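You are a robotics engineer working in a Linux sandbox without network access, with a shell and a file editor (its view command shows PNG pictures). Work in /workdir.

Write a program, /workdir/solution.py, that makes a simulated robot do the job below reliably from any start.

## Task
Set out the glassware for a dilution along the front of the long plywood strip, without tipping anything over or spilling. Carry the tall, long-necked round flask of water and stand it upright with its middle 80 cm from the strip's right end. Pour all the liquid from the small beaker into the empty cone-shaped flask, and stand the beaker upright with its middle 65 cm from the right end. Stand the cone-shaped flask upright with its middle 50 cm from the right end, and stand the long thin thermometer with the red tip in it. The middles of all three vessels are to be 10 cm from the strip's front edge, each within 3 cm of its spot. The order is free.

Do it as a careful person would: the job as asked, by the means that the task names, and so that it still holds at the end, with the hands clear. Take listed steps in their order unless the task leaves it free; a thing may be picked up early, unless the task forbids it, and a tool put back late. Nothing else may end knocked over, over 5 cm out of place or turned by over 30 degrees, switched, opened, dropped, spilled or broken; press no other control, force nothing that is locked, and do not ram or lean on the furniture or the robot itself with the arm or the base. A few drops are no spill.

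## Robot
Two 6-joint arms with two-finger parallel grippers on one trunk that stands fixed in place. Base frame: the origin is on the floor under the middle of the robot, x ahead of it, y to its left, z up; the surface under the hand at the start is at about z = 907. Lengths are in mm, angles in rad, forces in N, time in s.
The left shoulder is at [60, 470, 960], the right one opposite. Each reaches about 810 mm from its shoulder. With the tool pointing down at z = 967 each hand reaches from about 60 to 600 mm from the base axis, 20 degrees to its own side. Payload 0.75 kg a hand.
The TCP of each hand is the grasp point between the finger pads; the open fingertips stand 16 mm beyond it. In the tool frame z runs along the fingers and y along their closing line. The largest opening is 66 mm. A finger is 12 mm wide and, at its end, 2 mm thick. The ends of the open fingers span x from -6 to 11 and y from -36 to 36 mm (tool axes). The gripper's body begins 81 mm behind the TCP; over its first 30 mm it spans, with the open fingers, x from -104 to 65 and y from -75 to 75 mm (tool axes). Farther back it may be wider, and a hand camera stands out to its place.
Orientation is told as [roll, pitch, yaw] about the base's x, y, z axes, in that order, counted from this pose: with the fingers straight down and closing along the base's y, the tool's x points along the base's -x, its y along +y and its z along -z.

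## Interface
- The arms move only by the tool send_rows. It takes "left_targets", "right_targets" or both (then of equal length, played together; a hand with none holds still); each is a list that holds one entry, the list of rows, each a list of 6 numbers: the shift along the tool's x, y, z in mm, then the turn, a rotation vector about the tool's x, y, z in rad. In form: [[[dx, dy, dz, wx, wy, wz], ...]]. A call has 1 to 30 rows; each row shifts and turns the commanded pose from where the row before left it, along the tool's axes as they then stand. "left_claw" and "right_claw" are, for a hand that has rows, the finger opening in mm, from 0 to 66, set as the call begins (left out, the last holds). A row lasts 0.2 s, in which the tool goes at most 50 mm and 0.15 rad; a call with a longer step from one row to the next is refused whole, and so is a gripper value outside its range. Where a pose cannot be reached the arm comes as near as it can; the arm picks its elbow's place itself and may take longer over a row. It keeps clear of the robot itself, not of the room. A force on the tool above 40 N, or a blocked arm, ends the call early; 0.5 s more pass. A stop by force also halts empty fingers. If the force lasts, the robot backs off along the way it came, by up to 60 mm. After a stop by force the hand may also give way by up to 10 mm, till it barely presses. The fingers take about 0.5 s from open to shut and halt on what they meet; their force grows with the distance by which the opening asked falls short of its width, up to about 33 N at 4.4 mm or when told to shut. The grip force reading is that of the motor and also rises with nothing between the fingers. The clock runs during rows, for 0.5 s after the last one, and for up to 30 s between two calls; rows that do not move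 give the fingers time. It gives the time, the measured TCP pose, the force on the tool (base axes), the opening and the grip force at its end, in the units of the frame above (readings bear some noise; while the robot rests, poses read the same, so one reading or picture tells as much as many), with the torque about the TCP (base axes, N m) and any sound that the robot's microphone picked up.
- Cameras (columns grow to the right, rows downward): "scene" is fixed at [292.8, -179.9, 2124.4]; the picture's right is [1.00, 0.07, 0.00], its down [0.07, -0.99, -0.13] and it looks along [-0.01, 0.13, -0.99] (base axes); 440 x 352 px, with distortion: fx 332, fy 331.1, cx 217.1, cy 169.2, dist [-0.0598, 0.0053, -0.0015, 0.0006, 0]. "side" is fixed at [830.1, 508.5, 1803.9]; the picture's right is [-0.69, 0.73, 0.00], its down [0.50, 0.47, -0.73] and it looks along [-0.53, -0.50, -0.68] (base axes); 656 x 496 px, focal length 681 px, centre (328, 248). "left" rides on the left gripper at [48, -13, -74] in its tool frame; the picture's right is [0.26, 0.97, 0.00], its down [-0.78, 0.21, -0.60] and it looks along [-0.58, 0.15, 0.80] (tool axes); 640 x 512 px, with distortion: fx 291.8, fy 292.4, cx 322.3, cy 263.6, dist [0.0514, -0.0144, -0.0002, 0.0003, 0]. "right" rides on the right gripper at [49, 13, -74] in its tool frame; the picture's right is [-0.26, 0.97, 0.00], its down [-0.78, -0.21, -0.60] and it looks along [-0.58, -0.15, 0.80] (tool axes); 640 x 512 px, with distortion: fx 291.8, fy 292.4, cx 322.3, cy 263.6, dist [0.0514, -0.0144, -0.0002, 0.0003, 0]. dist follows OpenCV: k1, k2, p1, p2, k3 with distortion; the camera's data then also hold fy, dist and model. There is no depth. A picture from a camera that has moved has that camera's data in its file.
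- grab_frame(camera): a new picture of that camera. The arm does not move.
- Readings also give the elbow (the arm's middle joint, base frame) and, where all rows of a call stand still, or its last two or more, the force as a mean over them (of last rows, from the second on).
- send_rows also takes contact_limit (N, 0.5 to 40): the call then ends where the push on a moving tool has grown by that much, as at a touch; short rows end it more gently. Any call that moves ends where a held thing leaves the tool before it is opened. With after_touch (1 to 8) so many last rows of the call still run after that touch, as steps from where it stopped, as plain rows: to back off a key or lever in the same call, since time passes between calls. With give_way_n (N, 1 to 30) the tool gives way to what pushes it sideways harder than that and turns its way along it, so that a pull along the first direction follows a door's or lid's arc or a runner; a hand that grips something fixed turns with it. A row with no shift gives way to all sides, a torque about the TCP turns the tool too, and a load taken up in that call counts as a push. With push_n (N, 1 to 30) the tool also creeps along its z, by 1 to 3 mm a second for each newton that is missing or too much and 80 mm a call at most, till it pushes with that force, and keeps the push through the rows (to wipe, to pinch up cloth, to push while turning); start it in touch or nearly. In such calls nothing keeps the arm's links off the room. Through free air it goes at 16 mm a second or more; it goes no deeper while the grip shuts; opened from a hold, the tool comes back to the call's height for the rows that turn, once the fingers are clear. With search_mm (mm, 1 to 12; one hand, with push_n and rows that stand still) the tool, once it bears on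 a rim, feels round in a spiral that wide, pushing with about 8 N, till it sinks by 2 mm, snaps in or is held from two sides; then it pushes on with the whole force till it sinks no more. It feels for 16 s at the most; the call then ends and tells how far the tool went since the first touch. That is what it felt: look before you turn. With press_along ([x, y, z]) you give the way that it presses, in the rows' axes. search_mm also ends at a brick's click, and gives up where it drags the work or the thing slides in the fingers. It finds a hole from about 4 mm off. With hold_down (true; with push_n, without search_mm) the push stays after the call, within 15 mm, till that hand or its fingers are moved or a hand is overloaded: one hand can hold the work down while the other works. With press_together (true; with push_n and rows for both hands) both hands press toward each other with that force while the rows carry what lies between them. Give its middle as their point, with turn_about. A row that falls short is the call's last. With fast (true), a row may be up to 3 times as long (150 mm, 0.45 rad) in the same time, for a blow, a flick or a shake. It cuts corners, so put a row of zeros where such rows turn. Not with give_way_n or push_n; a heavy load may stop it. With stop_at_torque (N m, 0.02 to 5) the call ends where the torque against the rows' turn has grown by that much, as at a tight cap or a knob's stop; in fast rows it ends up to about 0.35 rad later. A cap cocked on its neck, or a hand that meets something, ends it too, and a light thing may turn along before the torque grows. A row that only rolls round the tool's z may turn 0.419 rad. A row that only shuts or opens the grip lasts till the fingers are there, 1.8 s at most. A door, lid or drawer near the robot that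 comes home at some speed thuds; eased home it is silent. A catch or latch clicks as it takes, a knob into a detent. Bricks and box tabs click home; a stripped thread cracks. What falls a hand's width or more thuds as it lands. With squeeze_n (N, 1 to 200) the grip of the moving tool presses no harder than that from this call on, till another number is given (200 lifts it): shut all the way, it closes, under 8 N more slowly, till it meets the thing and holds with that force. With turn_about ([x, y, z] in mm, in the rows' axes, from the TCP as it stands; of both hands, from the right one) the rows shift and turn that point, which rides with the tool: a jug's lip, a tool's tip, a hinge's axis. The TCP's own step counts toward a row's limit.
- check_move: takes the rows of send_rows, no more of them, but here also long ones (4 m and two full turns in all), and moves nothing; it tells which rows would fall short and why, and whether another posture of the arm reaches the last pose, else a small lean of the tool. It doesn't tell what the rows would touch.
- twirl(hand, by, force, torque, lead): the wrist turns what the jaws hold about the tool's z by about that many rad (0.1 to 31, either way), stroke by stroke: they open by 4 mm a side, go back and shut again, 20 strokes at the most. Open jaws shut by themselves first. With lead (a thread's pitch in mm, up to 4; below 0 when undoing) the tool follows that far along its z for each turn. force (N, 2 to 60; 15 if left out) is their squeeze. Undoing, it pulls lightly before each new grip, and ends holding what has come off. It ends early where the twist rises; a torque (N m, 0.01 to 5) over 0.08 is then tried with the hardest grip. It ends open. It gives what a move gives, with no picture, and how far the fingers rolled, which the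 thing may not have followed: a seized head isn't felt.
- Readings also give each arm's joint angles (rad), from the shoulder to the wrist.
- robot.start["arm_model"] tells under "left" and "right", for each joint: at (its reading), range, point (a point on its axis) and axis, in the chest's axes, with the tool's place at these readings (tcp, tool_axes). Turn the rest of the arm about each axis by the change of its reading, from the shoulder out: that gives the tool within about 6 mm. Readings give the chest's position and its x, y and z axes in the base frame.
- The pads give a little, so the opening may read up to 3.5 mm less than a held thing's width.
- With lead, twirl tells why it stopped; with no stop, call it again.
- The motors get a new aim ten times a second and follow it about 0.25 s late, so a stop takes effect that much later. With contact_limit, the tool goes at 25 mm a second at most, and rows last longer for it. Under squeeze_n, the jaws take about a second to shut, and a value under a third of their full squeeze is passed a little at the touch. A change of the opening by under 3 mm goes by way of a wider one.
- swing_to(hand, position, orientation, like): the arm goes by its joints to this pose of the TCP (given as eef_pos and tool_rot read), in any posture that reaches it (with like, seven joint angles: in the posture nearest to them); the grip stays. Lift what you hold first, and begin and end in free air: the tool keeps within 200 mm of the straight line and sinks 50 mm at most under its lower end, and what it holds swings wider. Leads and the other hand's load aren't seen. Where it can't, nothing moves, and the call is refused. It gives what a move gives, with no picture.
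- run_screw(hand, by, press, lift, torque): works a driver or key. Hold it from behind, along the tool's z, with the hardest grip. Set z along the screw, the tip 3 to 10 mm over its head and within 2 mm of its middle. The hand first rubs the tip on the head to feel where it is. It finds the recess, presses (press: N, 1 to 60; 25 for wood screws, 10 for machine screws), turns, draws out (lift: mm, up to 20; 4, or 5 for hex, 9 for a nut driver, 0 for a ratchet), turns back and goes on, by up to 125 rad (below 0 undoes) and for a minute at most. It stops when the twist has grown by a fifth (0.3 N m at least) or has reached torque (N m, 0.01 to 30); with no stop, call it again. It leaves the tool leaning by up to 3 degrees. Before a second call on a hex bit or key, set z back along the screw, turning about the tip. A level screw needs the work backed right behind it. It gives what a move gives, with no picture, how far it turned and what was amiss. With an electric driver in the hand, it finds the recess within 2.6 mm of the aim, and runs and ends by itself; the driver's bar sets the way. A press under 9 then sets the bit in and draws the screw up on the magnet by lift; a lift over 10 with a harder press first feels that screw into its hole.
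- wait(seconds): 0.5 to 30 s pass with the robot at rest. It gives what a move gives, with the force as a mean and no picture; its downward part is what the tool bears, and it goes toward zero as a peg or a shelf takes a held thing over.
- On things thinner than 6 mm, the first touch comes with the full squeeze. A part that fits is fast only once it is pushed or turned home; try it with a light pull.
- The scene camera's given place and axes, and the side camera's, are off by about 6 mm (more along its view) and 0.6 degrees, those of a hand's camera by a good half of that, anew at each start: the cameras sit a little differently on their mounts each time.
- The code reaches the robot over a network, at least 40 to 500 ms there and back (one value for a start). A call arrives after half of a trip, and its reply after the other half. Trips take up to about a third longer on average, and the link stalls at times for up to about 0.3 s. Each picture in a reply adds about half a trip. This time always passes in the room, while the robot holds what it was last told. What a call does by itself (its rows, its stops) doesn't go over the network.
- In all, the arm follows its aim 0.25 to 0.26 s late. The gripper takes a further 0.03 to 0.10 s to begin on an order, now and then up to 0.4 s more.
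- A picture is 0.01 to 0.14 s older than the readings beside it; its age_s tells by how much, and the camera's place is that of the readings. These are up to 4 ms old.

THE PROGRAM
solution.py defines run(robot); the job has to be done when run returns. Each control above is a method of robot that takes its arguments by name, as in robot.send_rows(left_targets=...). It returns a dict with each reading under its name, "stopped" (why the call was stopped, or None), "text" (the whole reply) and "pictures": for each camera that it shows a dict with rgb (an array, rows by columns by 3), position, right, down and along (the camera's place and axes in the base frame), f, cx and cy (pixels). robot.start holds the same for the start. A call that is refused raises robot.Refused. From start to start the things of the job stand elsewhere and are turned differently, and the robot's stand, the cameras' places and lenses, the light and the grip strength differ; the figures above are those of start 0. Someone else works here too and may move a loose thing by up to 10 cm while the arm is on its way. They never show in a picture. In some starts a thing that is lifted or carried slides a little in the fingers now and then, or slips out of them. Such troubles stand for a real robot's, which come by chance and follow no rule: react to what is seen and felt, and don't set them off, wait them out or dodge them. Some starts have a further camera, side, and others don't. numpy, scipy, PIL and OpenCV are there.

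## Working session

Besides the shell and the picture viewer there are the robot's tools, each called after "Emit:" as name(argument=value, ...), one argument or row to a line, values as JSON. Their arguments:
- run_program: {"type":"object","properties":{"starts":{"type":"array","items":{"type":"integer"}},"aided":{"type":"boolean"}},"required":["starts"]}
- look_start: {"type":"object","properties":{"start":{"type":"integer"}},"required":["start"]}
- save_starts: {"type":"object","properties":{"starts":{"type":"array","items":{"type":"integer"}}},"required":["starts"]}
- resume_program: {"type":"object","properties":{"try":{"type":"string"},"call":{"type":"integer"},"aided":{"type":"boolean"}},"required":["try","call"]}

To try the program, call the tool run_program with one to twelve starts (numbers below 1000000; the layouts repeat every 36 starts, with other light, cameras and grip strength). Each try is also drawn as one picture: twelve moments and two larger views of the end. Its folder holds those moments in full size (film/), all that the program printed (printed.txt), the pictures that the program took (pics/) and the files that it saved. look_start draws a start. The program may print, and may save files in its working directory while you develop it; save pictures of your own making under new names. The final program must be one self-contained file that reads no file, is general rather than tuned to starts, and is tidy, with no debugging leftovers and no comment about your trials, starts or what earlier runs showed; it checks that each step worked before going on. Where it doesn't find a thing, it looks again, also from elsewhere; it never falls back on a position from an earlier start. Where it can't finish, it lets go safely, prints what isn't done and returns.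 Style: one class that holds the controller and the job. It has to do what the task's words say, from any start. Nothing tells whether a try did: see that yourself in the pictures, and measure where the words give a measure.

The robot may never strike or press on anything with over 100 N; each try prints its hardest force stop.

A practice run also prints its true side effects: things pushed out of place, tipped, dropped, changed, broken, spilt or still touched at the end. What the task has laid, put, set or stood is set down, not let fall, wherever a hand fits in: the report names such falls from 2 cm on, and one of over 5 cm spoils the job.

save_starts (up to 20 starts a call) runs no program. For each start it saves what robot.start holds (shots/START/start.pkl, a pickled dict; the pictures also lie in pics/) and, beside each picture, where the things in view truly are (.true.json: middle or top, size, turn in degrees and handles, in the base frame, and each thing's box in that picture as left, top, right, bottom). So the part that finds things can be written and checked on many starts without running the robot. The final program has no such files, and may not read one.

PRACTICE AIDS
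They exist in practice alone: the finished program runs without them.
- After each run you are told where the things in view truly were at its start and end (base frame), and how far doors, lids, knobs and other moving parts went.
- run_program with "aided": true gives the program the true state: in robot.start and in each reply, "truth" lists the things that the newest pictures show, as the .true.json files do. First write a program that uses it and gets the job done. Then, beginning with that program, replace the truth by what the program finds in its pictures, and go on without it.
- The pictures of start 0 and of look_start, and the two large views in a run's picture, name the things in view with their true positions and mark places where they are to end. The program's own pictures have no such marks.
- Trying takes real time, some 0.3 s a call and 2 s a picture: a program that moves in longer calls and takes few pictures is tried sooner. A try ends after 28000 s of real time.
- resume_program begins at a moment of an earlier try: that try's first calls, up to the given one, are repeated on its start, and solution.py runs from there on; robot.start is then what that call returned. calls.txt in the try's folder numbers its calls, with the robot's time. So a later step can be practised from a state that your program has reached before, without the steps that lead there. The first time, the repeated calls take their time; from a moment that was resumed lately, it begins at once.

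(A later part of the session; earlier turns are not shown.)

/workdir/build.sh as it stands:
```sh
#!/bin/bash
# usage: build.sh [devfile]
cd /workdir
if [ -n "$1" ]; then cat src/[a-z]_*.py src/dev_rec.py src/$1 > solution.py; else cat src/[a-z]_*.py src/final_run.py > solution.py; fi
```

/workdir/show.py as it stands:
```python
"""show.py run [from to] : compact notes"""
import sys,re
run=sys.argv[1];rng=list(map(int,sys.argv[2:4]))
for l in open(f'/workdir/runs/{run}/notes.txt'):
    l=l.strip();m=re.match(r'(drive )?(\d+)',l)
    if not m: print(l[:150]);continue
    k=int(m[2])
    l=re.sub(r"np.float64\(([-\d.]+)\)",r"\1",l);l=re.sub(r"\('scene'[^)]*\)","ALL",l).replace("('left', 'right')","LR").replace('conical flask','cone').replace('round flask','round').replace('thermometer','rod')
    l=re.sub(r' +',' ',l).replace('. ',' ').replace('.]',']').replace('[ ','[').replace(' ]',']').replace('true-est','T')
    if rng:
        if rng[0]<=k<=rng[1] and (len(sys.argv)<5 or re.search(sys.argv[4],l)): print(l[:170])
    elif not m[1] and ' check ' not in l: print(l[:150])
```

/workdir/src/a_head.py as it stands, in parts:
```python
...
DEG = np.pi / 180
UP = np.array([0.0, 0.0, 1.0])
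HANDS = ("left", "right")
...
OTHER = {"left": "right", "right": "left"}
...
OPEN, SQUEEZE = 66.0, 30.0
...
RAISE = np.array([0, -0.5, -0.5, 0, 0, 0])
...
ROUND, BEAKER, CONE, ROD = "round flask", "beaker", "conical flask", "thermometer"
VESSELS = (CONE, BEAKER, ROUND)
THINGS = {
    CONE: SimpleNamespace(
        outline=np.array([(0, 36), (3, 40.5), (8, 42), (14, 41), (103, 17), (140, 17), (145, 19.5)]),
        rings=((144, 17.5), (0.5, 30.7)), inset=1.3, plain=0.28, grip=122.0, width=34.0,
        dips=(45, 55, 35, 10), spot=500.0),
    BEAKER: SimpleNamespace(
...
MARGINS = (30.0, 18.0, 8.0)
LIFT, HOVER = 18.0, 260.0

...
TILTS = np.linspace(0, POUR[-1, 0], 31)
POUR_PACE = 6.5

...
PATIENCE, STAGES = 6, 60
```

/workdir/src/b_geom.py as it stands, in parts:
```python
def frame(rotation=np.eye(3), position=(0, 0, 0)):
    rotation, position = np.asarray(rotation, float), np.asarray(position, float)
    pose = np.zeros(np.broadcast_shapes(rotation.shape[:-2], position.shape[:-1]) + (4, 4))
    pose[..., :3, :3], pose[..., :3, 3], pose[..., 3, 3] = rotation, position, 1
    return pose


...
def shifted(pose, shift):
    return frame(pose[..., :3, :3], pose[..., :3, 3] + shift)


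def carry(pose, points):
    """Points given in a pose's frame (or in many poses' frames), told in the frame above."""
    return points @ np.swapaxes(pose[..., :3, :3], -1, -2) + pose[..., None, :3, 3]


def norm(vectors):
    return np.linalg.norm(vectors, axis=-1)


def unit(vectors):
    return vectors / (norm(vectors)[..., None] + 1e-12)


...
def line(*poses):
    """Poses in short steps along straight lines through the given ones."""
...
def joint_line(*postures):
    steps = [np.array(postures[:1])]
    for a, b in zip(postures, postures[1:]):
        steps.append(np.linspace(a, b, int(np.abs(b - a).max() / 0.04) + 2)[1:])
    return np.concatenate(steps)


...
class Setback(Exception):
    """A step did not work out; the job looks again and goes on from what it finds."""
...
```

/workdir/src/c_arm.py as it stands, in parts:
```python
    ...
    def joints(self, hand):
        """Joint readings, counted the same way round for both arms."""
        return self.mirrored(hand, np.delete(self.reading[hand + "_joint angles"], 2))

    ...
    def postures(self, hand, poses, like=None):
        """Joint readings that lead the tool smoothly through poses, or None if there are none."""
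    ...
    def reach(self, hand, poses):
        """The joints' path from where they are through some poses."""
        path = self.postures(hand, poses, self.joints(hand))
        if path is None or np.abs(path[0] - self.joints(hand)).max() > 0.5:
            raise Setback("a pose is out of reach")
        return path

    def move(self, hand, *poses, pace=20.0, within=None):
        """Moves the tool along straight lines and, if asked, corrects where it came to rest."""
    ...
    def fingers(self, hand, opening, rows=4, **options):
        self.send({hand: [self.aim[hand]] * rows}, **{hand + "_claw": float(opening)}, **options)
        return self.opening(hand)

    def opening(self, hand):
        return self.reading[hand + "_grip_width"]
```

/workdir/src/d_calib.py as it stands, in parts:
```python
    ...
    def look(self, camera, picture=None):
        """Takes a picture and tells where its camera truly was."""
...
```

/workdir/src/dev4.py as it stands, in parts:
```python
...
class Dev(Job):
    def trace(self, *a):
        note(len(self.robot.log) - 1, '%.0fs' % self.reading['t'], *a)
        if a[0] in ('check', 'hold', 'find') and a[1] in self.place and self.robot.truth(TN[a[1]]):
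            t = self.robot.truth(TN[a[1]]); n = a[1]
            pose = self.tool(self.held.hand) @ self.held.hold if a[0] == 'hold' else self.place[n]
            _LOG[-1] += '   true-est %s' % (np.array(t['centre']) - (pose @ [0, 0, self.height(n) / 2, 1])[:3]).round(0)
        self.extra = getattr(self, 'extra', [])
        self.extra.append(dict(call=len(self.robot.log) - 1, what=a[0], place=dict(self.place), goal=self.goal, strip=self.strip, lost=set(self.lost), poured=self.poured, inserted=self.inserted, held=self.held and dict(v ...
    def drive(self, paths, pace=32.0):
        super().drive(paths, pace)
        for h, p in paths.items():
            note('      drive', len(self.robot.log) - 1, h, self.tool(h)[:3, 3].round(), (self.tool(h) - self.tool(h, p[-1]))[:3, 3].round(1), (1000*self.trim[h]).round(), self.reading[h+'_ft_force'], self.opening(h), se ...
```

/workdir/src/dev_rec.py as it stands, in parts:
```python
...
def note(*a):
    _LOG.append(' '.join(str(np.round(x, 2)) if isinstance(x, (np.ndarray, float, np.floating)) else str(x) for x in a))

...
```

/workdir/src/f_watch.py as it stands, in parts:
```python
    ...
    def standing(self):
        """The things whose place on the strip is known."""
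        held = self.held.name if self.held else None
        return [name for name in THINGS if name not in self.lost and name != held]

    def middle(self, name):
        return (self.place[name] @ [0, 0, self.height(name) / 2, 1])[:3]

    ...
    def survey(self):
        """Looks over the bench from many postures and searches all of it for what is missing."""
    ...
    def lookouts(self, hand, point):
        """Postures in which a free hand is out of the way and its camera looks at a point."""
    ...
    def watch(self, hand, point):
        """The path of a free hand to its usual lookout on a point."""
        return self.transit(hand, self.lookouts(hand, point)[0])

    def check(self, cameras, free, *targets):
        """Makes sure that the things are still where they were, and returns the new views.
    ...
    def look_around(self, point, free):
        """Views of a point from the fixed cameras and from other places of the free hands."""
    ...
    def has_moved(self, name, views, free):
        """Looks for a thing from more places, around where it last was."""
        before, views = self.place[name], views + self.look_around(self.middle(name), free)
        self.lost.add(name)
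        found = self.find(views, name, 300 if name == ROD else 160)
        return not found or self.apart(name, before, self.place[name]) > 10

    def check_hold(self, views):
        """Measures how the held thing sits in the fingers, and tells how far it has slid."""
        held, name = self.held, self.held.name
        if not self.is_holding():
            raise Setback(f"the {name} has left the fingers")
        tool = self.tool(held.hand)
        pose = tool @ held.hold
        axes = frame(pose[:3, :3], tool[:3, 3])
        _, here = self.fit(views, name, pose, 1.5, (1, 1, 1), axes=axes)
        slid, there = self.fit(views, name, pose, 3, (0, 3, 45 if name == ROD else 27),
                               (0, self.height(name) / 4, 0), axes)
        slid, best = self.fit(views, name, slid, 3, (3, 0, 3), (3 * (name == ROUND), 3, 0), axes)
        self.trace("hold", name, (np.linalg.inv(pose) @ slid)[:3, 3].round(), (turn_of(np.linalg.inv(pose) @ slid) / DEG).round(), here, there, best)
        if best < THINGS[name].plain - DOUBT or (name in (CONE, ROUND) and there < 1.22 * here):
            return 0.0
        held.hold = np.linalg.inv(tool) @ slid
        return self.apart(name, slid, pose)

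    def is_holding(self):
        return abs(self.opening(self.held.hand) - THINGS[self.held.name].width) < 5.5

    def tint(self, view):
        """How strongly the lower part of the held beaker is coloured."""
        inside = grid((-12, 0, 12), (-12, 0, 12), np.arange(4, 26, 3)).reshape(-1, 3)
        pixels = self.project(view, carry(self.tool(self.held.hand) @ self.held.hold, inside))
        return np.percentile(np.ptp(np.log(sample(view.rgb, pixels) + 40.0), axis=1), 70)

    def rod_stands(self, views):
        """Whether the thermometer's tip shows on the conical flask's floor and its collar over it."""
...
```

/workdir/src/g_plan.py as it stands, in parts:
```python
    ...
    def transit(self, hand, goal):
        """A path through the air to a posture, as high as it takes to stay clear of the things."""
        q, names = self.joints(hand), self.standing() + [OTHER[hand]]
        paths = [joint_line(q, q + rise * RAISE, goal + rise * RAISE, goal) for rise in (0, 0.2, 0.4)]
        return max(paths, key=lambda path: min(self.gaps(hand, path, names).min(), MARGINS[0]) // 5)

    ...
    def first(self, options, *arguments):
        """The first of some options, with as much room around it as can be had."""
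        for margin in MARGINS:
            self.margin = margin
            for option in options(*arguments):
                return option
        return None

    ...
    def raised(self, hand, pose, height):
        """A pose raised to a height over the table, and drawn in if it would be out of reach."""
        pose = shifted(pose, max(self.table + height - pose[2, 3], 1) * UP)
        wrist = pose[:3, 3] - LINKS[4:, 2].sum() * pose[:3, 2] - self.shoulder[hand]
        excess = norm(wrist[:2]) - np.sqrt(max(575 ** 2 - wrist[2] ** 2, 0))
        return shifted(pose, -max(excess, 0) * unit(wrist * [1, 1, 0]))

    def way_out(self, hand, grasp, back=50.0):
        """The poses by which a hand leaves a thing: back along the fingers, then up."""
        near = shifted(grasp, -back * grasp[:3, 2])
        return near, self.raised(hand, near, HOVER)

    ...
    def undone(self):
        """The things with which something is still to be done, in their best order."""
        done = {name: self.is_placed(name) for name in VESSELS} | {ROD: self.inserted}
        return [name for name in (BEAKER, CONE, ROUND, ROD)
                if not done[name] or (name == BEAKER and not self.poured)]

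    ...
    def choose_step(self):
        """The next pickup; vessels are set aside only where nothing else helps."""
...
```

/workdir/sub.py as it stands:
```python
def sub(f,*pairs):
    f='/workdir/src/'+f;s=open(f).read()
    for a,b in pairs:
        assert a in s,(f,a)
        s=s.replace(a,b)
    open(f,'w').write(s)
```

```bash
cd /workdir && cat > src/h_job.py <<'EOF'

    # ------------------------------------------------------------------ handling

    def lower(self, hand, pose):
        """Feels down toward a pose and past it, until the table holds the tool up."""
        trim = self.trim[hand]
        for height in range(13, -45, -4):
            self.trim[hand], before = trim, self.tool(hand)[2, 3]
            self.move(hand, shifted(pose, height * UP), pace=8)
            now = self.tool(hand)[2, 3]
            if before - now < 2 and now - pose[2, 3] - height > (3 if height < 5 else 7.5):
                self.trim[hand] = trim
                self.drive({hand: self.joints(hand)})
                return
        raise Setback("the table is not felt")

    def ease_off(self, hand):
        """Raises the fingertips just off the table, so that they can close freely."""
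        touch, trim = self.tool(hand), self.trim[hand]
        for height in range(1, 7):
            self.trim[hand] = trim
            self.move(hand, shifted(touch, height * UP), pace=4)
            if (self.tool(hand) - touch)[2, 3] > 0.7:
                return

    def withdraw(self):
        """Takes both empty hands out from among the glassware, to where they watch it."""
        for hand in HANDS:
            if self.opening(hand) < OPEN - 5:
                self.fingers(hand, OPEN)
            tool = self.tool(hand)
            if tool[2, 3] < self.table + HOVER - 20:
                back = 100 if self.inserted and tool[2, 2] > -0.5 else 50
                ways = (self.way_out(hand, tool, back), self.way_out(hand, tool, 30),
                        [self.raised(hand, tool, HOVER)])
                q = self.joints(hand)
                paths = [self.postures(hand, line(tool, *way)[1:], q) for way in ways]
                paths.append(joint_line(q, q + 0.5 * RAISE))
                self.drive({hand: next(path for path in paths if path is not None)}, 18)
        if self.goal:
            self.drive({hand: self.watch(hand, self.goal[BEAKER] + 60 * UP) for hand in HANDS})

    def take(self, held):
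        """Goes to a thing, looking again at each stage, grips it and lifts it a little."""
        hand, name, idle = held.hand, held.name, OTHER[held.hand]
        self.trace("STEP", name, hand, self.margin, held.pours)
        self.drive({hand: self.transit(hand, held.hover), idle: self.watch(idle, self.middle(name))})
        self.check(self.cameras, [idle])
        near, hover = self.way_out(hand, held.grasp)
        way = (hover - near)[:3, 3]
        for share in np.linspace(1, 0, int(norm(way) / 110) + 2)[1:]:
            self.move(hand, shifted(near, share * way), within=None if share else 3.5)
            self.check(HANDS, [idle], name)
        grasp = self.place[name] @ np.linalg.inv(held.hold)
        if name == ROD:
            self.fingers(hand, OPEN / 2, rows=1)
            self.lower(hand, grasp)
            self.ease_off(hand)
        else:
            self.move(hand, grasp, pace=12, within=2.5)
        self.check(HANDS, [idle])
        if abs(self.fingers(hand, 0, rows=5, squeeze_n=SQUEEZE) - THINGS[name].width) > 4:
            raise Setback(f"the fingers missed the {name}")
        hold = np.linalg.inv(self.tool(hand)) @ self.place[name]
        axis, across = unit(hold[:3, 2] * [1, 0, 1]), np.array([0, 1, 0])
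        held.hold = frame(np.c_[np.cross(across, axis), across, axis], hold[:3, 3] * [1, 0, 1])
        self.held = held
        self.move(hand, shifted(self.tool(hand), LIFT * UP), pace=8)
        if name != ROD:
            self.check_hold(self.check(self.cameras, [idle]))

    def planned(self, options):
        """The held thing's next path. If there is none, it is to be put down."""
        held = self.held
        held.planned_hold = held.hold
        found = self.first(options, held, self.joints(held.hand))
        if found is None:
            self.turn_back()
            raise Setback(f"there is no free way for the {held.name}")
        return found

    def turn_back(self):
        """Sends the held thing back to where it was taken."""
        self.held.pours, self.held.spot = False, self.held.origin[:3, 3]

    def amended(self, path):
        """Poses of the tool that lead the held thing along a planned path, as it now sits."""
        held = self.held
        return self.tool(held.hand, path) @ held.planned_hold @ np.linalg.inv(held.hold)

    def bring(self, path, point, *targets):
        """Carries the held vessel along a path to a point, with looks on the way and at the end."""
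        hand, idle = self.held.hand, OTHER[self.held.hand]
        length = np.cumsum(norm(np.diff(self.tool(hand, path)[:, :3, 3], axis=0)))
        stops = np.linspace(0, length[-1], min(int(length[-1] / 130), 2) + 2)[1:-1]
        watching = {idle: self.watch(idle, point)}
        for leg in np.split(path, np.searchsorted(length, stops) + 1):
            self.drive({hand: leg, **watching}, 20)
            views, watching = self.check(self.cameras, [idle], *targets), {}
            self.check_hold(views)
        return views

    def set_down(self):
        """Carries the held vessel to its spot, feels it onto the table and lets go."""
        held = self.held
        path = self.planned(self.placings)
        self.bring(path, held.spot + 60 * UP)
        self.lower(held.hand, shifted(self.amended(path[-1]), -LIFT * UP))
        self.let_go()

    def lay_down(self):
        """Lays the thermometer back where it was taken."""
        held, q = self.held, self.joints(self.held.hand)
        self.drive({held.hand: joint_line(q, q + 0.1 * RAISE, held.hover)}, 20)
        self.move(held.hand, self.way_out(held.hand, held.grasp)[0])
        self.lower(held.hand, held.grasp)
        self.ease_off(held.hand)
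        self.let_go()

    def let_go(self):
        held, self.held = self.held, None
        pose = self.tool(held.hand) @ held.hold
        if held.name != ROD:
            pose = frame(position=[*pose[:2, 3], self.table])
        elif norm((pose - self.place[CONE])[:2, 3]) < 25:
            self.inserted = True
            self.lost.discard(ROD)
        self.place[held.name] = pose
        self.fingers(held.hand, THINGS[held.name].width + 8, rows=2)
        self.fingers(held.hand, OPEN, rows=1)

    def pour(self):
        """Brings the beaker to the conical flask, empties it, and checks that it is empty."""
        held = self.held
        hand, idle = held.hand, OTHER[held.hand]
        if np.linalg.inv(held.hold)[2, 3] > THINGS[BEAKER].grip + 12:
            self.turn_back()
            raise Setback("the beaker hangs too low in the fingers to pour from it")
        there, tip = self.planned(self.pourings)
        flask = self.place[CONE]
        full = self.tint(self.bring(there, self.middle(CONE), CONE)[self.cameras.index(hand)])
        dry = np.searchsorted(TILTS, DRY_TILT)
        try:
            self.drive({hand: tip[:dry]}, 16)
            self.check_hold(self.check(self.cameras, [idle], CONE))
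            poses = shifted(self.amended(tip[dry:]), (self.place[CONE] - flask)[:3, 3])
            self.move(hand, poses[0], pace=6, within=2.5)
            self.drive({hand: self.reach(hand, poses[1:])}, POUR_PACE)
            self.reading = self.robot.wait(seconds=1.5)
        finally:
            self.drive({hand: tip[norm(tip - self.joints(hand)).argmin()::-1]}, 20)
        left = self.tint(self.look(hand))
        self.trace("tint", full, left)
        if not self.is_holding() or left > max(0.62, full - 0.15):
            raise Setback("the beaker is not seen to be empty")
        self.poured, held.pours = True, False

    def insert(self):
        """Stands the thermometer in the conical flask, guided by the other hand's camera."""
        held = self.held
        hand, idle = held.hand, OTHER[held.hand]
        path = self.planned(self.insertions)
        over = self.tool(hand, path[-1])
        sideways = max(self.lookouts(idle, over[:3, 3] - 180 * UP),
                       key=lambda q: abs(unit((self.tool(idle, q) - over)[:3, 3]) @ over[:3, 1]))
        self.drive({hand: path, idle: self.transit(idle, sideways)}, 22)
        self.measure_hold(self.check(self.cameras, [idle], CONE))

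        def upright(height):
            pose = self.tool(hand) @ held.hold
            axes = Rotation.align_vectors([UP], [pose[:3, 2]])[0].as_matrix() @ pose[:3, :3]
            return frame(axes, self.place[CONE][:3, 3] + height * UP) @ np.linalg.inv(held.hold)

        try:
            for height in (14, -25):
                self.move(hand, upright(self.height(CONE) + height), pace=10, within=2.5)
                self.check_hold(self.check(self.cameras, [idle], CONE))
            self.move(hand, upright(5), pace=12, within=3)
        except Setback:
            if self.is_holding():
                tool = self.tool(hand)
                self.move(hand, shifted(tool, (over - tool)[2, 3] * UP), pace=12)
            raise
        self.let_go()

    # ------------------------------------------------------------------ the job

    def take_stock(self):
        """Makes sure of where everything is while both hands are withdrawn."""
        views = self.check(self.cameras, HANDS, *VESSELS) if self.standing() else []
        if self.inserted and not (self.rod_stands(views)
                                  or self.rod_stands(self.look_around(self.middle(CONE), HANDS))):
            self.inserted = False
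            self.lost.add(ROD)
            raise Setback("the thermometer is not seen in the flask")
        for name in self.lost.intersection(self.place):
            self.has_moved(name, [], HANDS)
        if self.lost:
            self.survey()
            self.withdraw()

    def deliver(self):
        """Goes on with the held thing."""
        held = self.held
        if not self.is_holding():
            self.lost.add(held.name)
            self.let_go()
        elif held.pours:
            self.pour()
        elif held.name != ROD:
            self.set_down()
        elif held.spot is None:
            self.insert()
        else:
            self.lay_down()

    def advance(self):
        """Does the next stage of the job, and tells if there is nothing left to do."""
        if self.held:
            if self.lost:
                self.turn_back()
            self.deliver()
            return False
        self.withdraw()
        self.take_stock()
        if not self.undone():
            return True
        self.take(self.choose_step())
        return False

    def give_up(self):
        """Puts back what is held or, failing that, lowers it where it is, and withdraws."""
        for attempt in range(4):
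            try:
                if self.held and attempt < 2:
                    self.turn_back()
                    self.deliver()
                if self.held:
                    hand, name, tool = self.held.hand, self.held.name, self.tool(self.held.hand)
                    ends = carry(tool @ self.held.hold, np.outer((0, self.height(name)), UP))
                    self.lower(hand, shifted(tool, (self.table - ends[:, 2].min()) * UP))
                    self.let_go()
                self.withdraw()
                break
            except (Setback, self.robot.Refused) as setback:
                print(f"Setback: {setback}")
        if not self.poured:
            print("Not done: the beaker is not emptied into the conical flask.")
        for name in self.undone():
            print(f"Not done: the {name} does not stand where it should.")
        print("Not done: the last look over the glassware.")

    def run(self):
        setbacks = []
        for _ in range(STAGES):
            try:
                if self.advance():
                    print("The glassware is set out.")
                    return
            except (Setback, self.robot.Refused) as setback:
                print(f"Setback: {setback}")
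                self.trace("SETBACK", setback)
                setbacks.append(str(setback))
                if setbacks.count(setbacks[-1]) == PATIENCE:
                    break
        self.give_up()
EOF
python - <<'EOF'
from sub import sub
sub('f_watch.py',('''    def check_hold(self, views):
        """Measures''','''    def check_hold(self, views):
        if self.measure_hold(views) > SLID:
            raise Setback(f"the {self.held.name} has slid in the fingers")

    def measure_hold(self, views):
        """Measures'''))
sub('a_head.py',('POUR_PACE = 6.5','DRY_TILT, POUR_PACE = 48 * DEG, 6.5'),('LIFT, HOVER = 18.0, 260.0','LIFT, HOVER, SLID = 18.0, 260.0, 10.0'))
EOF
sed -i 's/check_hold/measure_hold/' b2.py
cat >> src/dev4.py <<'EOF'
    def __init__(self, robot):
        super().__init__(robot)
        seed = int(np.asarray(robot.start['pictures']['scene']['rgb']).sum())
        if seed % 2: self.cameras = tuple(c for c in self.cameras if c != 'side')
        note(0, 'cameras', '-'.join(self.cameras), 'of', len(robot.start['pictures']))
EOF
./build.sh dev4.py && python -c "import solution" && grep -h -o '"side"' shots/*/pics/*side*.json | wc -l; ls shots/*/pics | grep -c side.png; ls shots | wc -l
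```

```text
0
40
40
```

Emit:
run_program(
  starts=[16,17,18,19,20,21,22,23,24,25,26,27],
  aided=true,
)

```text
start 16: the program ran to its end; ended at 278 s after 204 calls; force stops 0; side effects: none; picture: runs/012_start16/film.png
truly, at the start (base frame, mm): small beaker middle [411.0, 12.0, 944.0], turned 153.0 degrees; conical flask middle [334.0, -103.0, 979.0], turned -129.0 degrees; plywood front strip top [371.0, 65.0, 907.0], turned -90.0 degrees; measuring flask middle [490.0, 338.0, 1012.0], turned -8.0 degrees; lab thermometer middle [349.0, -310.0, 912.0], turned -36.0 degrees; white data connector middle [514.0, -468.0, 910.0], turned -85.0 degrees; paper label middle [651.0, 455.0, 921.0], turned -90.0 degrees
truly, at the end (base frame, mm): small beaker middle [339.0, 79.0, 944.0], turned 83.0 degrees; conical flask middle [341.0, -72.0, 979.0], turned -124.0 degrees; plywood front strip top [371.0, 65.0, 907.0], turned -90.0 degrees; measuring flask middle [341.0, 226.0, 1012.0], turned -38.0 degrees; lab thermometer middle [350.0, -66.0, 1060.0], turned 51.0 degrees; white data connector middle [514.0, -468.0, 910.0], turned -85.0 degrees; paper label middle [651.0, 455.0, 921.0], turned -90.0 degrees
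truly, parts that move: hotplate power switch turns from -12 (shut) to 12 (open) degrees: 12 at the start, 12 to 12 on the way, 12 at the end; stir knob turns from 0 (shut) to 270 (open) degrees: 0 at the start, 0 to 0 on the way, 0 at the end; heat knob turns from 0 (shut) to 270 (open) degrees: 0 at the start, 0 to 0 on the way, 0 at the end; clamp jaw turns from -3 (shut) to 25 (open) degrees: -0.8 at the start, -0.8 to -0.8 on the way, -0.8 at the end
The glassware is set out.

start 17: the program ran to its end; ended at 315 s after 231 calls; force stops 0; side effects: none; picture: runs/012_start17/film.png
truly, at the start (base frame, mm): small beaker middle [497.0, 211.0, 944.0], turned -48.0 degrees; conical flask middle [498.0, -83.0, 979.0], turned 85.0 degrees; plywood front strip top [421.0, 115.0, 907.0], turned -90.0 degrees; measuring flask middle [503.0, 325.0, 1012.0], turned -18.0 degrees; lab thermometer middle [448.0, -328.0, 912.0], turned 95.0 degrees; white data connector middle [564.0, -418.0, 910.0], turned -85.0 degrees
truly, at the end (base frame, mm): small beaker middle [390.0, 123.0, 944.0], turned -46.0 degrees; conical flask middle [390.0, -26.0, 979.0], turned 92.0 degrees; plywood front strip top [421.0, 115.0, 907.0], turned -90.0 degrees; measuring flask middle [385.0, 275.0, 1012.0], turned -37.0 degrees; lab thermometer middle [388.0, -15.0, 1060.0], turned 101.0 degrees; white data connector middle [564.0, -418.0, 910.0], turned -85.0 degrees
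truly, parts that move: hotplate power switch turns from -12 (shut) to 12 (open) degrees: 12 at the start, 12 to 12 on the way, 12 at the end; stir knob turns from 0 (shut) to 270 (open) degrees: 0 at the start, 0 to 0 on the way, 0 at the end; heat knob turns from 0 (shut) to 270 (open) degrees: 0 at the start, 0 to 0 on the way, 0 at the end
The glassware is set out.

start 18: the program ran to its end; ended at 180 s after 102 calls; force stops 0; side effects: none; picture: runs/012_start18/film.png
truly, at the start (base frame, mm): small beaker middle [559.0, 224.0, 944.0], turned 106.0 degrees; conical flask middle [571.0, -15.0, 979.0], turned -50.0 degrees; plywood front strip top [471.0, 165.0, 907.0], turned -90.0 degrees; measuring flask middle [484.0, 337.0, 1012.0], turned -61.0 degrees; lab thermometer middle [408.0, -226.0, 912.0], turned -128.0 degrees; white data connector middle [614.0, -368.0, 910.0], turned -85.0 degrees
truly, at the end (base frame, mm): small beaker middle [553.0, 210.0, 944.0], turned 124.0 degrees; conical flask middle [439.0, 28.0, 979.0], turned -43.0 degrees; plywood front strip top [471.0, 165.0, 907.0], turned -90.0 degrees; measuring flask middle [484.0, 337.0, 1012.0], turned -61.0 degrees; lab thermometer middle [408.0, -226.0, 912.0], turned -128.0 degrees; white data connector middle [614.0, -368.0, 910.0], turned -85.0 degrees
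truly, parts that move: stir knob turns from 0 (shut) to 270 (open) degrees: 0 at the start, 0 to 0 on the way, 0 at the end; heat knob turns from 0 (shut) to 270 (open) degrees: 0 at the start, 0 to 0 on the way, 0 at the end; hotplate power switch turns from -12 (shut) to 12 (open) degrees: 12 at the start, 12 to 12 on the way, 12 at the end
Setback: the beaker has slid in the fingers
Setback: there is no free way for the beaker
Setback: the beaker has slid in the fingers
Setback: there is no free way for the beaker
Setback: there is no free way for the beaker
Setback: there is no free way for the beaker
Setback: there is no free way for the beaker
Setback: there is no free way for the beaker
Setback: there is no free way for the beaker
Setback: there is no free way for the beaker
Not done: the beaker is not emptied into the conical flask.
Not done: the beaker does not stand where it should.
Not done: the round flask does not stand where it should.
Not done: the thermometer does not stand where it should.
Not done: the last look over the glassware.

start 19: the program ran to its end; ended at 284 s after 219 calls; force stops 0; side effects: none; picture: runs/012_start19/film.png
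truly, at the start (base frame, mm): small beaker middle [383.0, 199.0, 944.0], turned -130.0 degrees; conical flask middle [533.0, -42.0, 979.0], turned -30.0 degrees; plywood front strip top [421.0, 115.0, 907.0], turned -90.0 degrees; measuring flask middle [540.0, 290.0, 1012.0], turned 176.0 degrees; lab thermometer middle [406.0, -215.0, 912.0], turned 179.0 degrees; white data connector middle [564.0, -418.0, 910.0], turned -85.0 degrees
truly, at the end (base frame, mm): small beaker middle [389.0, 125.0, 944.0], turned -166.0 degrees; conical flask middle [389.0, -24.0, 979.0], turned -13.0 degrees; plywood front strip top [421.0, 115.0, 907.0], turned -90.0 degrees; measuring flask middle [387.0, 275.0, 1012.0], turned 160.0 degrees; lab thermometer middle [391.0, -13.0, 1060.0], turned 92.0 degrees; white data connector middle [564.0, -418.0, 910.0], turned -85.0 degrees
truly, parts that move: hotplate power switch turns from -12 (shut) to 12 (open) degrees: 12 at the start, 12 to 12 on the way, 12 at the end; stir knob turns from 0 (shut) to 270 (open) degrees: 0 at the start, 0 to 0 on the way, 0 at the end; heat knob turns from 0 (shut) to 270 (open) degrees: 0 at the start, 0 to 0 on the way, 0 at the end
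Setback: the thermometer has slid in the fingers
The glassware is set out.

start 20: the program ran to its end; ended at 309 s after 251 calls; force stops 0; side effects: none; picture: runs/012_start20/film.png
truly, at the start (base frame, mm): small beaker middle [369.0, 64.0, 944.0], turned 66.0 degrees; conical flask middle [360.0, -165.0, 979.0], turned -141.0 degrees; plywood front strip top [371.0, 65.0, 907.0], turned -90.0 degrees; measuring flask middle [306.0, 353.0, 1012.0], turned -163.0 degrees; lab thermometer middle [358.0, -362.0, 912.0], turned 143.0 degrees; white data connector middle [514.0, -468.0, 910.0], turned -85.0 degrees; paper label middle [651.0, 455.0, 921.0], turned -90.0 degrees
truly, at the end (base frame, mm): small beaker middle [339.0, 76.0, 944.0], turned 74.0 degrees; conical flask middle [338.0, -73.0, 979.0], turned -126.0 degrees; plywood front strip top [371.0, 65.0, 907.0], turned -90.0 degrees; measuring flask middle [338.0, 226.0, 1012.0], turned -175.0 degrees; lab thermometer middle [342.0, -83.0, 1061.0], turned -75.0 degrees; white data connector middle [514.0, -468.0, 910.0], turned -85.0 degrees; paper label middle [651.0, 455.0, 921.0], turned -90.0 degrees
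truly, parts that move: hotplate power switch turns from -12 (shut) to 12 (open) degrees: 12 at the start, 12 to 12 on the way, 12 at the end; stir knob turns from 0 (shut) to 270 (open) degrees: 0 at the start, 0 to 0 on the way, 0 at the end; heat knob turns from 0 (shut) to 270 (open) degrees: 0 at the start, 0 to 0 on the way, 0 at the end; clamp jaw turns from -3 (shut) to 25 (open) degrees: -0.8 at the start, -0.8 to -0.8 on the way, -0.8 at the end
Setback: a pose is out of reach
The glassware is set out.

start 21: the program ran to its end; ended at 274 s after 211 calls; force stops 0; side effects: none; picture: runs/012_start21/film.png
truly, at the start (base frame, mm): small beaker middle [506.0, 107.0, 944.0], turned 65.0 degrees; conical flask middle [440.0, -120.0, 979.0], turned -90.0 degrees; plywood front strip top [371.0, 65.0, 907.0], turned -90.0 degrees; measuring flask middle [362.0, 387.0, 1012.0], turned -154.0 degrees; lab thermometer middle [281.0, -287.0, 912.0], turned -94.0 degrees; white data connector middle [514.0, -468.0, 910.0], turned -85.0 degrees; paper label middle [651.0, 455.0, 921.0], turned -90.0 degrees
truly, at the end (base frame, mm): small beaker middle [339.0, 78.0, 944.0], turned 109.0 degrees; conical flask middle [340.0, -75.0, 979.0], turned -72.0 degrees; plywood front strip top [371.0, 65.0, 907.0], turned -90.0 degrees; measuring flask middle [335.0, 230.0, 1012.0], turned 173.0 degrees; lab thermometer middle [328.0, -73.0, 1060.0], turned 165.0 degrees; white data connector middle [514.0, -468.0, 910.0], turned -85.0 degrees; paper label middle [651.0, 455.0, 921.0], turned -90.0 degrees
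truly, parts that move: hotplate power switch turns from -12 (shut) to 12 (open) degrees: 12 at the start, 12 to 12 on the way, 12 at the end; stir knob turns from 0 (shut) to 270 (open) degrees: 0 at the start, 0 to 0 on the way, 0 at the end; heat knob turns from 0 (shut) to 270 (open) degrees: 0 at the start, 0 to 0 on the way, 0 at the end; clamp jaw turns from -3 (shut) to 25 (open) degrees: -0.8 at the start, -0.8 to -0.8 on the way, -0.8 at the end
The glassware is set out.

start 22: the program ran to its end; ended at 254 s after 207 calls; force stops 0; side effects: none; picture: runs/012_start22/film.png
truly, at the start (base frame, mm): small beaker middle [364.0, 141.0, 944.0], turned 127.0 degrees; conical flask middle [397.0, -72.0, 979.0], turned -14.0 degrees; plywood front strip top [371.0, 65.0, 907.0], turned -90.0 degrees; measuring flask middle [450.0, 335.0, 1012.0], turned -85.0 degrees; lab thermometer middle [466.0, -237.0, 912.0], turned 28.0 degrees; white data connector middle [514.0, -468.0, 910.0], turned -85.0 degrees; paper label middle [651.0, 455.0, 921.0], turned -90.0 degrees
truly, at the end (base frame, mm): small beaker middle [339.0, 77.0, 944.0], turned 50.0 degrees; conical flask middle [338.0, -75.0, 979.0], turned -4.0 degrees; plywood front strip top [371.0, 65.0, 907.0], turned -90.0 degrees; measuring flask middle [337.0, 228.0, 1012.0], turned -104.0 degrees; lab thermometer middle [344.0, -84.0, 1060.0], turned -56.0 degrees; white data connector middle [514.0, -468.0, 910.0], turned -85.0 degrees; paper label middle [651.0, 455.0, 921.0], turned -90.0 degrees
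truly, parts that move: stir knob turns from 0 (shut) to 270 (open) degrees: 0 at the start, 0 to 0 on the way, 0 at the end; heat knob turns from 0 (shut) to 270 (open) degrees: 0 at the start, 0 to 0 on the way, 0 at the end; hotplate power switch turns from -12 (shut) to 12 (open) degrees: 12 at the start, 12 to 12 on the way, 12 at the end; clamp jaw turns from -3 (shut) to 25 (open) degrees: -0.8 at the start, -0.8 to -0.8 on the way, -0.8 at the end
The glassware is set out.

start 23: the program ran to its end; ended at 272 s after 209 calls; force stops 0; side effects: none; picture: runs/012_start23/film.png
truly, at the start (base frame, mm): small beaker middle [314.0, 66.0, 944.0], turned 101.0 degrees; conical flask middle [462.0, -54.0, 979.0], turned 49.0 degrees; plywood front strip top [371.0, 65.0, 907.0], turned -90.0 degrees; measuring flask middle [365.0, 264.0, 1012.0], turned -102.0 degrees; lab thermometer middle [373.0, -294.0, 912.0], turned -144.0 degrees; white data connector middle [514.0, -468.0, 910.0], turned -85.0 degrees; paper label middle [651.0, 455.0, 921.0], turned -90.0 degrees
truly, at the end (base frame, mm): small beaker middle [342.0, 75.0, 944.0], turned 69.0 degrees; conical flask middle [328.0, -80.0, 979.0], turned 52.0 degrees; plywood front strip top [371.0, 65.0, 907.0], turned -90.0 degrees; measuring flask middle [339.0, 225.0, 1012.0], turned -105.0 degrees; lab thermometer middle [318.0, -83.0, 1061.0], turned -173.0 degrees; white data connector middle [514.0, -468.0, 910.0], turned -85.0 degrees; paper label middle [651.0, 455.0, 921.0], turned -90.0 degrees
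truly, parts that move: heat knob turns from 0 (shut) to 270 (open) degrees: 0 at the start, 0 to 0 on the way, 0 at the end; hotplate power switch turns from -12 (shut) to 12 (open) degrees: 12 at the start, 12 to 12 on the way, 12 at the end; stir knob turns from 0 (shut) to 270 (open) degrees: 0 at the start, 0 to 0 on the way, 0 at the end; clamp jaw turns from -3 (shut) to 25 (open) degrees: -0.8 at the start, -0.8 to -0.8 on the way, -0.8 at the end
Setback: the conical flask has slid in the fingers
Setback: not where it was: conical flask
The glassware is set out.

start 24: the program ran to its end; ended at 310 s after 229 calls; force stops 0; side effects: none; picture: runs/012_start24/film.png
truly, at the start (base frame, mm): small beaker middle [369.0, 65.0, 944.0], turned -145.0 degrees; conical flask middle [364.0, -71.0, 979.0], turned -28.0 degrees; plywood front strip top [371.0, 65.0, 907.0], turned -90.0 degrees; measuring flask middle [403.0, 338.0, 1012.0], turned -152.0 degrees; lab thermometer middle [490.0, -286.0, 912.0], turned 11.0 degrees; white data connector middle [514.0, -468.0, 910.0], turned -85.0 degrees; paper label middle [651.0, 455.0, 921.0], turned -90.0 degrees
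truly, at the end (base frame, mm): small beaker middle [341.0, 73.0, 944.0], turned -157.0 degrees; conical flask middle [337.0, -75.0, 979.0], turned -21.0 degrees; plywood front strip top [371.0, 65.0, 907.0], turned -90.0 degrees; measuring flask middle [339.0, 226.0, 1012.0], turned -180.0 degrees; lab thermometer middle [327.0, -72.0, 1060.0], turned 170.0 degrees; white data connector middle [514.0, -468.0, 910.0], turned -85.0 degrees; paper label middle [651.0, 455.0, 921.0], turned -90.0 degrees
truly, parts that move: stir knob turns from 0 (shut) to 270 (open) degrees: 0 at the start, 0 to 0 on the way, 0 at the end; heat knob turns from 0 (shut) to 270 (open) degrees: 0 at the start, 0 to 0 on the way, 0 at the end; hotplate power switch turns from -12 (shut) to 12 (open) degrees: 12 at the start, 12 to 12 on the way, 12 at the end
The glassware is set out.

start 25: the program ran to its end; ended at 364 s after 230 calls; force stops 0; side effects: none; picture: runs/012_start25/film.png
truly, at the start (base frame, mm): small beaker middle [444.0, 191.0, 944.0], turned 134.0 degrees; conical flask middle [434.0, -4.0, 979.0], turned -40.0 degrees; plywood front strip top [421.0, 115.0, 907.0], turned -90.0 degrees; measuring flask middle [354.0, 325.0, 1012.0], turned 113.0 degrees; lab thermometer middle [402.0, -269.0, 912.0], turned 7.0 degrees; white data connector middle [564.0, -418.0, 910.0], turned -85.0 degrees
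truly, at the end (base frame, mm): small beaker middle [390.0, 124.0, 944.0], turned 154.0 degrees; conical flask middle [390.0, -24.0, 979.0], turned -43.0 degrees; plywood front strip top [421.0, 115.0, 907.0], turned -90.0 degrees; measuring flask middle [385.0, 278.0, 1012.0], turned 106.0 degrees; lab thermometer middle [379.0, -21.0, 1061.0], turned 172.0 degrees; white data connector middle [564.0, -418.0, 910.0], turned -85.0 degrees
truly, parts that move: hotplate power switch turns from -12 (shut) to 12 (open) degrees: 12 at the start, 12 to 12 on the way, 12 at the end; stir knob turns from 0 (shut) to 270 (open) degrees: 0 at the start, 0 to 0 on the way, 0 at the end; clamp jaw turns from -3 (shut) to 25 (open) degrees: -0.8 at the start, -0.8 to -0.8 on the way, -0.8 at the end; heat knob turns from 0 (shut) to 270 (open) degrees: 0 at the start, 0 to 0 on the way, 0 at the end
The glassware is set out.

start 26: the program ran to its end; ended at 283 s after 227 calls; force stops 0; side effects: none; picture: runs/012_start26/film.png
truly, at the start (base frame, mm): small beaker middle [400.0, 0.0, 944.0], turned 90.0 degrees; conical flask middle [391.0, -201.0, 979.0], turned 139.0 degrees; plywood front strip top [371.0, 65.0, 907.0], turned -90.0 degrees; measuring flask middle [433.0, 220.0, 1012.0], turned -73.0 degrees; lab thermometer middle [453.0, -314.0, 912.0], turned -177.0 degrees; white data connector middle [514.0, -468.0, 910.0], turned -85.0 degrees; paper label middle [651.0, 455.0, 921.0], turned -90.0 degrees
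truly, at the end (base frame, mm): small beaker middle [342.0, 75.0, 944.0], turned 79.0 degrees; conical flask middle [339.0, -79.0, 979.0], turned 159.0 degrees; plywood front strip top [371.0, 65.0, 907.0], turned -90.0 degrees; measuring flask middle [338.0, 225.0, 1012.0], turned -76.0 degrees; lab thermometer middle [330.0, -85.0, 1061.0], turned -156.0 degrees; white data connector middle [514.0, -468.0, 910.0], turned -85.0 degrees; paper label middle [651.0, 455.0, 921.0], turned -90.0 degrees
truly, parts that move: stir knob turns from 0 (shut) to 270 (open) degrees: 0 at the start, 0 to 0 on the way, 0 at the end; heat knob turns from 0 (shut) to 270 (open) degrees: 0 at the start, 0 to 0 on the way, 0 at the end; hotplate power switch turns from -12 (shut) to 12 (open) degrees: 12 at the start, 12 to 12 on the way, 12 at the end; clamp jaw turns from -3 (shut) to 25 (open) degrees: -0.8 at the start, -0.8 to -0.8 on the way, -0.8 at the end
The glassware is set out.

start 27: the program ran to its end; ended at 272 s after 221 calls; force stops 0; side effects: none; picture: runs/012_start27/film.png
truly, at the start (base frame, mm): small beaker middle [419.0, 68.0, 944.0], turned -154.0 degrees; conical flask middle [371.0, -140.0, 979.0], turned -117.0 degrees; plywood front strip top [371.0, 65.0, 907.0], turned -90.0 degrees; measuring flask middle [319.0, 321.0, 1012.0], turned -36.0 degrees; lab thermometer middle [348.0, -307.0, 912.0], turned -4.0 degrees; white data connector middle [514.0, -468.0, 910.0], turned -85.0 degrees; paper label middle [651.0, 455.0, 921.0], turned -90.0 degrees
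truly, at the end (base frame, mm): small beaker middle [340.0, 76.0, 944.0], turned -166.0 degrees; conical flask middle [339.0, -73.0, 979.0], turned -104.0 degrees; plywood front strip top [371.0, 65.0, 907.0], turned -90.0 degrees; measuring flask middle [337.0, 228.0, 1012.0], turned -42.0 degrees; lab thermometer middle [340.0, -62.0, 1060.0], turned 78.0 degrees; white data connector middle [514.0, -468.0, 910.0], turned -85.0 degrees; paper label middle [651.0, 455.0, 921.0], turned -90.0 degrees
truly, parts that move: stir knob turns from 0 (shut) to 270 (open) degrees: 0 at the start, 0 to 0 on the way, 0 at the end; heat knob turns from 0 (shut) to 270 (open) degrees: 0 at the start, 0 to 0 on the way, 0 at the end; hotplate power switch turns from -12 (shut) to 12 (open) degrees: 12 at the start, 12 to 12 on the way, 12 at the end
The glassware is set out.
```

```bash
cd /workdir; export OMP_NUM_THREADS=1 OPENBLAS_NUM_THREADS=1; head -qn1 runs/012_*/notes.txt | cut -c1-50 | tr '\n' ';'; echo; python show.py 012_start18 | tail -n +6 | head -40; python slides.py runs/012_* 2>&1 | grep -v "mean force" | cut -c1-160 | head -40
```

```text
0 cameras scene-right-left of 4;0 cameras scene-right-left-side of 4;0 cameras scene-right-left of 4;0 cameras scene-right-left of 4;0 cameras scene-right-left-side of 4;0 cameras scene-right-left of 4;0 cameras scene-right-left of 4;0 cameras scene-right-left of 4;0 cameras scene-right-left-side of 4;0 cameras scene-right-left-side of 4;0 cameras scene-right-left-side of 4;0 cameras scene-right-left-side of 4;
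32 72s STEP cone right 30.0 False
50 93s hold cone [1 0 0] [0 -1 -0] 0.37 0.37 0.37 T [8 3 2]
54 98s hold cone [7 0 -1] [0 -4 0] 0.37 0.38 0.38 T [8 3 1]
58 103s hold cone [1 -1 -1] [-0 -1 -0] 0.36 0.36 0.36 T [8 2 2]
72 126s STEP beaker left 30.0 True
90 152s hold beaker [11 0 20] [-0 -25 0] 0.37 0.4 0.4 T [5 3 3]
90 152s SETBACK the beaker has slid in the fingers
90 152s SETBACK there is no free way for the beaker
94 157s hold beaker [1 -4 6] [0 -11 0] 0.3 0.36 0.39 T [2 0 -15]
94 157s SETBACK the beaker has slid in the fingers
94 157s SETBACK there is no free way for the beaker
94 157s SETBACK there is no free way for the beaker
94 157s SETBACK there is no free way for the beaker
94 157s SETBACK there is no free way for the beaker
94 157s SETBACK there is no free way for the beaker
012_start20 86 93 beaker held 64s [ 4. -1.  4.] foot 99.0 tilt 2 48.9
012_start22 58 60 beaker held 13s [-0.  5. -7.] foot 113.0 tilt 45 49.5
012_start22 62 69 beaker held 37s [ 1. -5.  8.] foot 103.0 tilt 1 49.5
```

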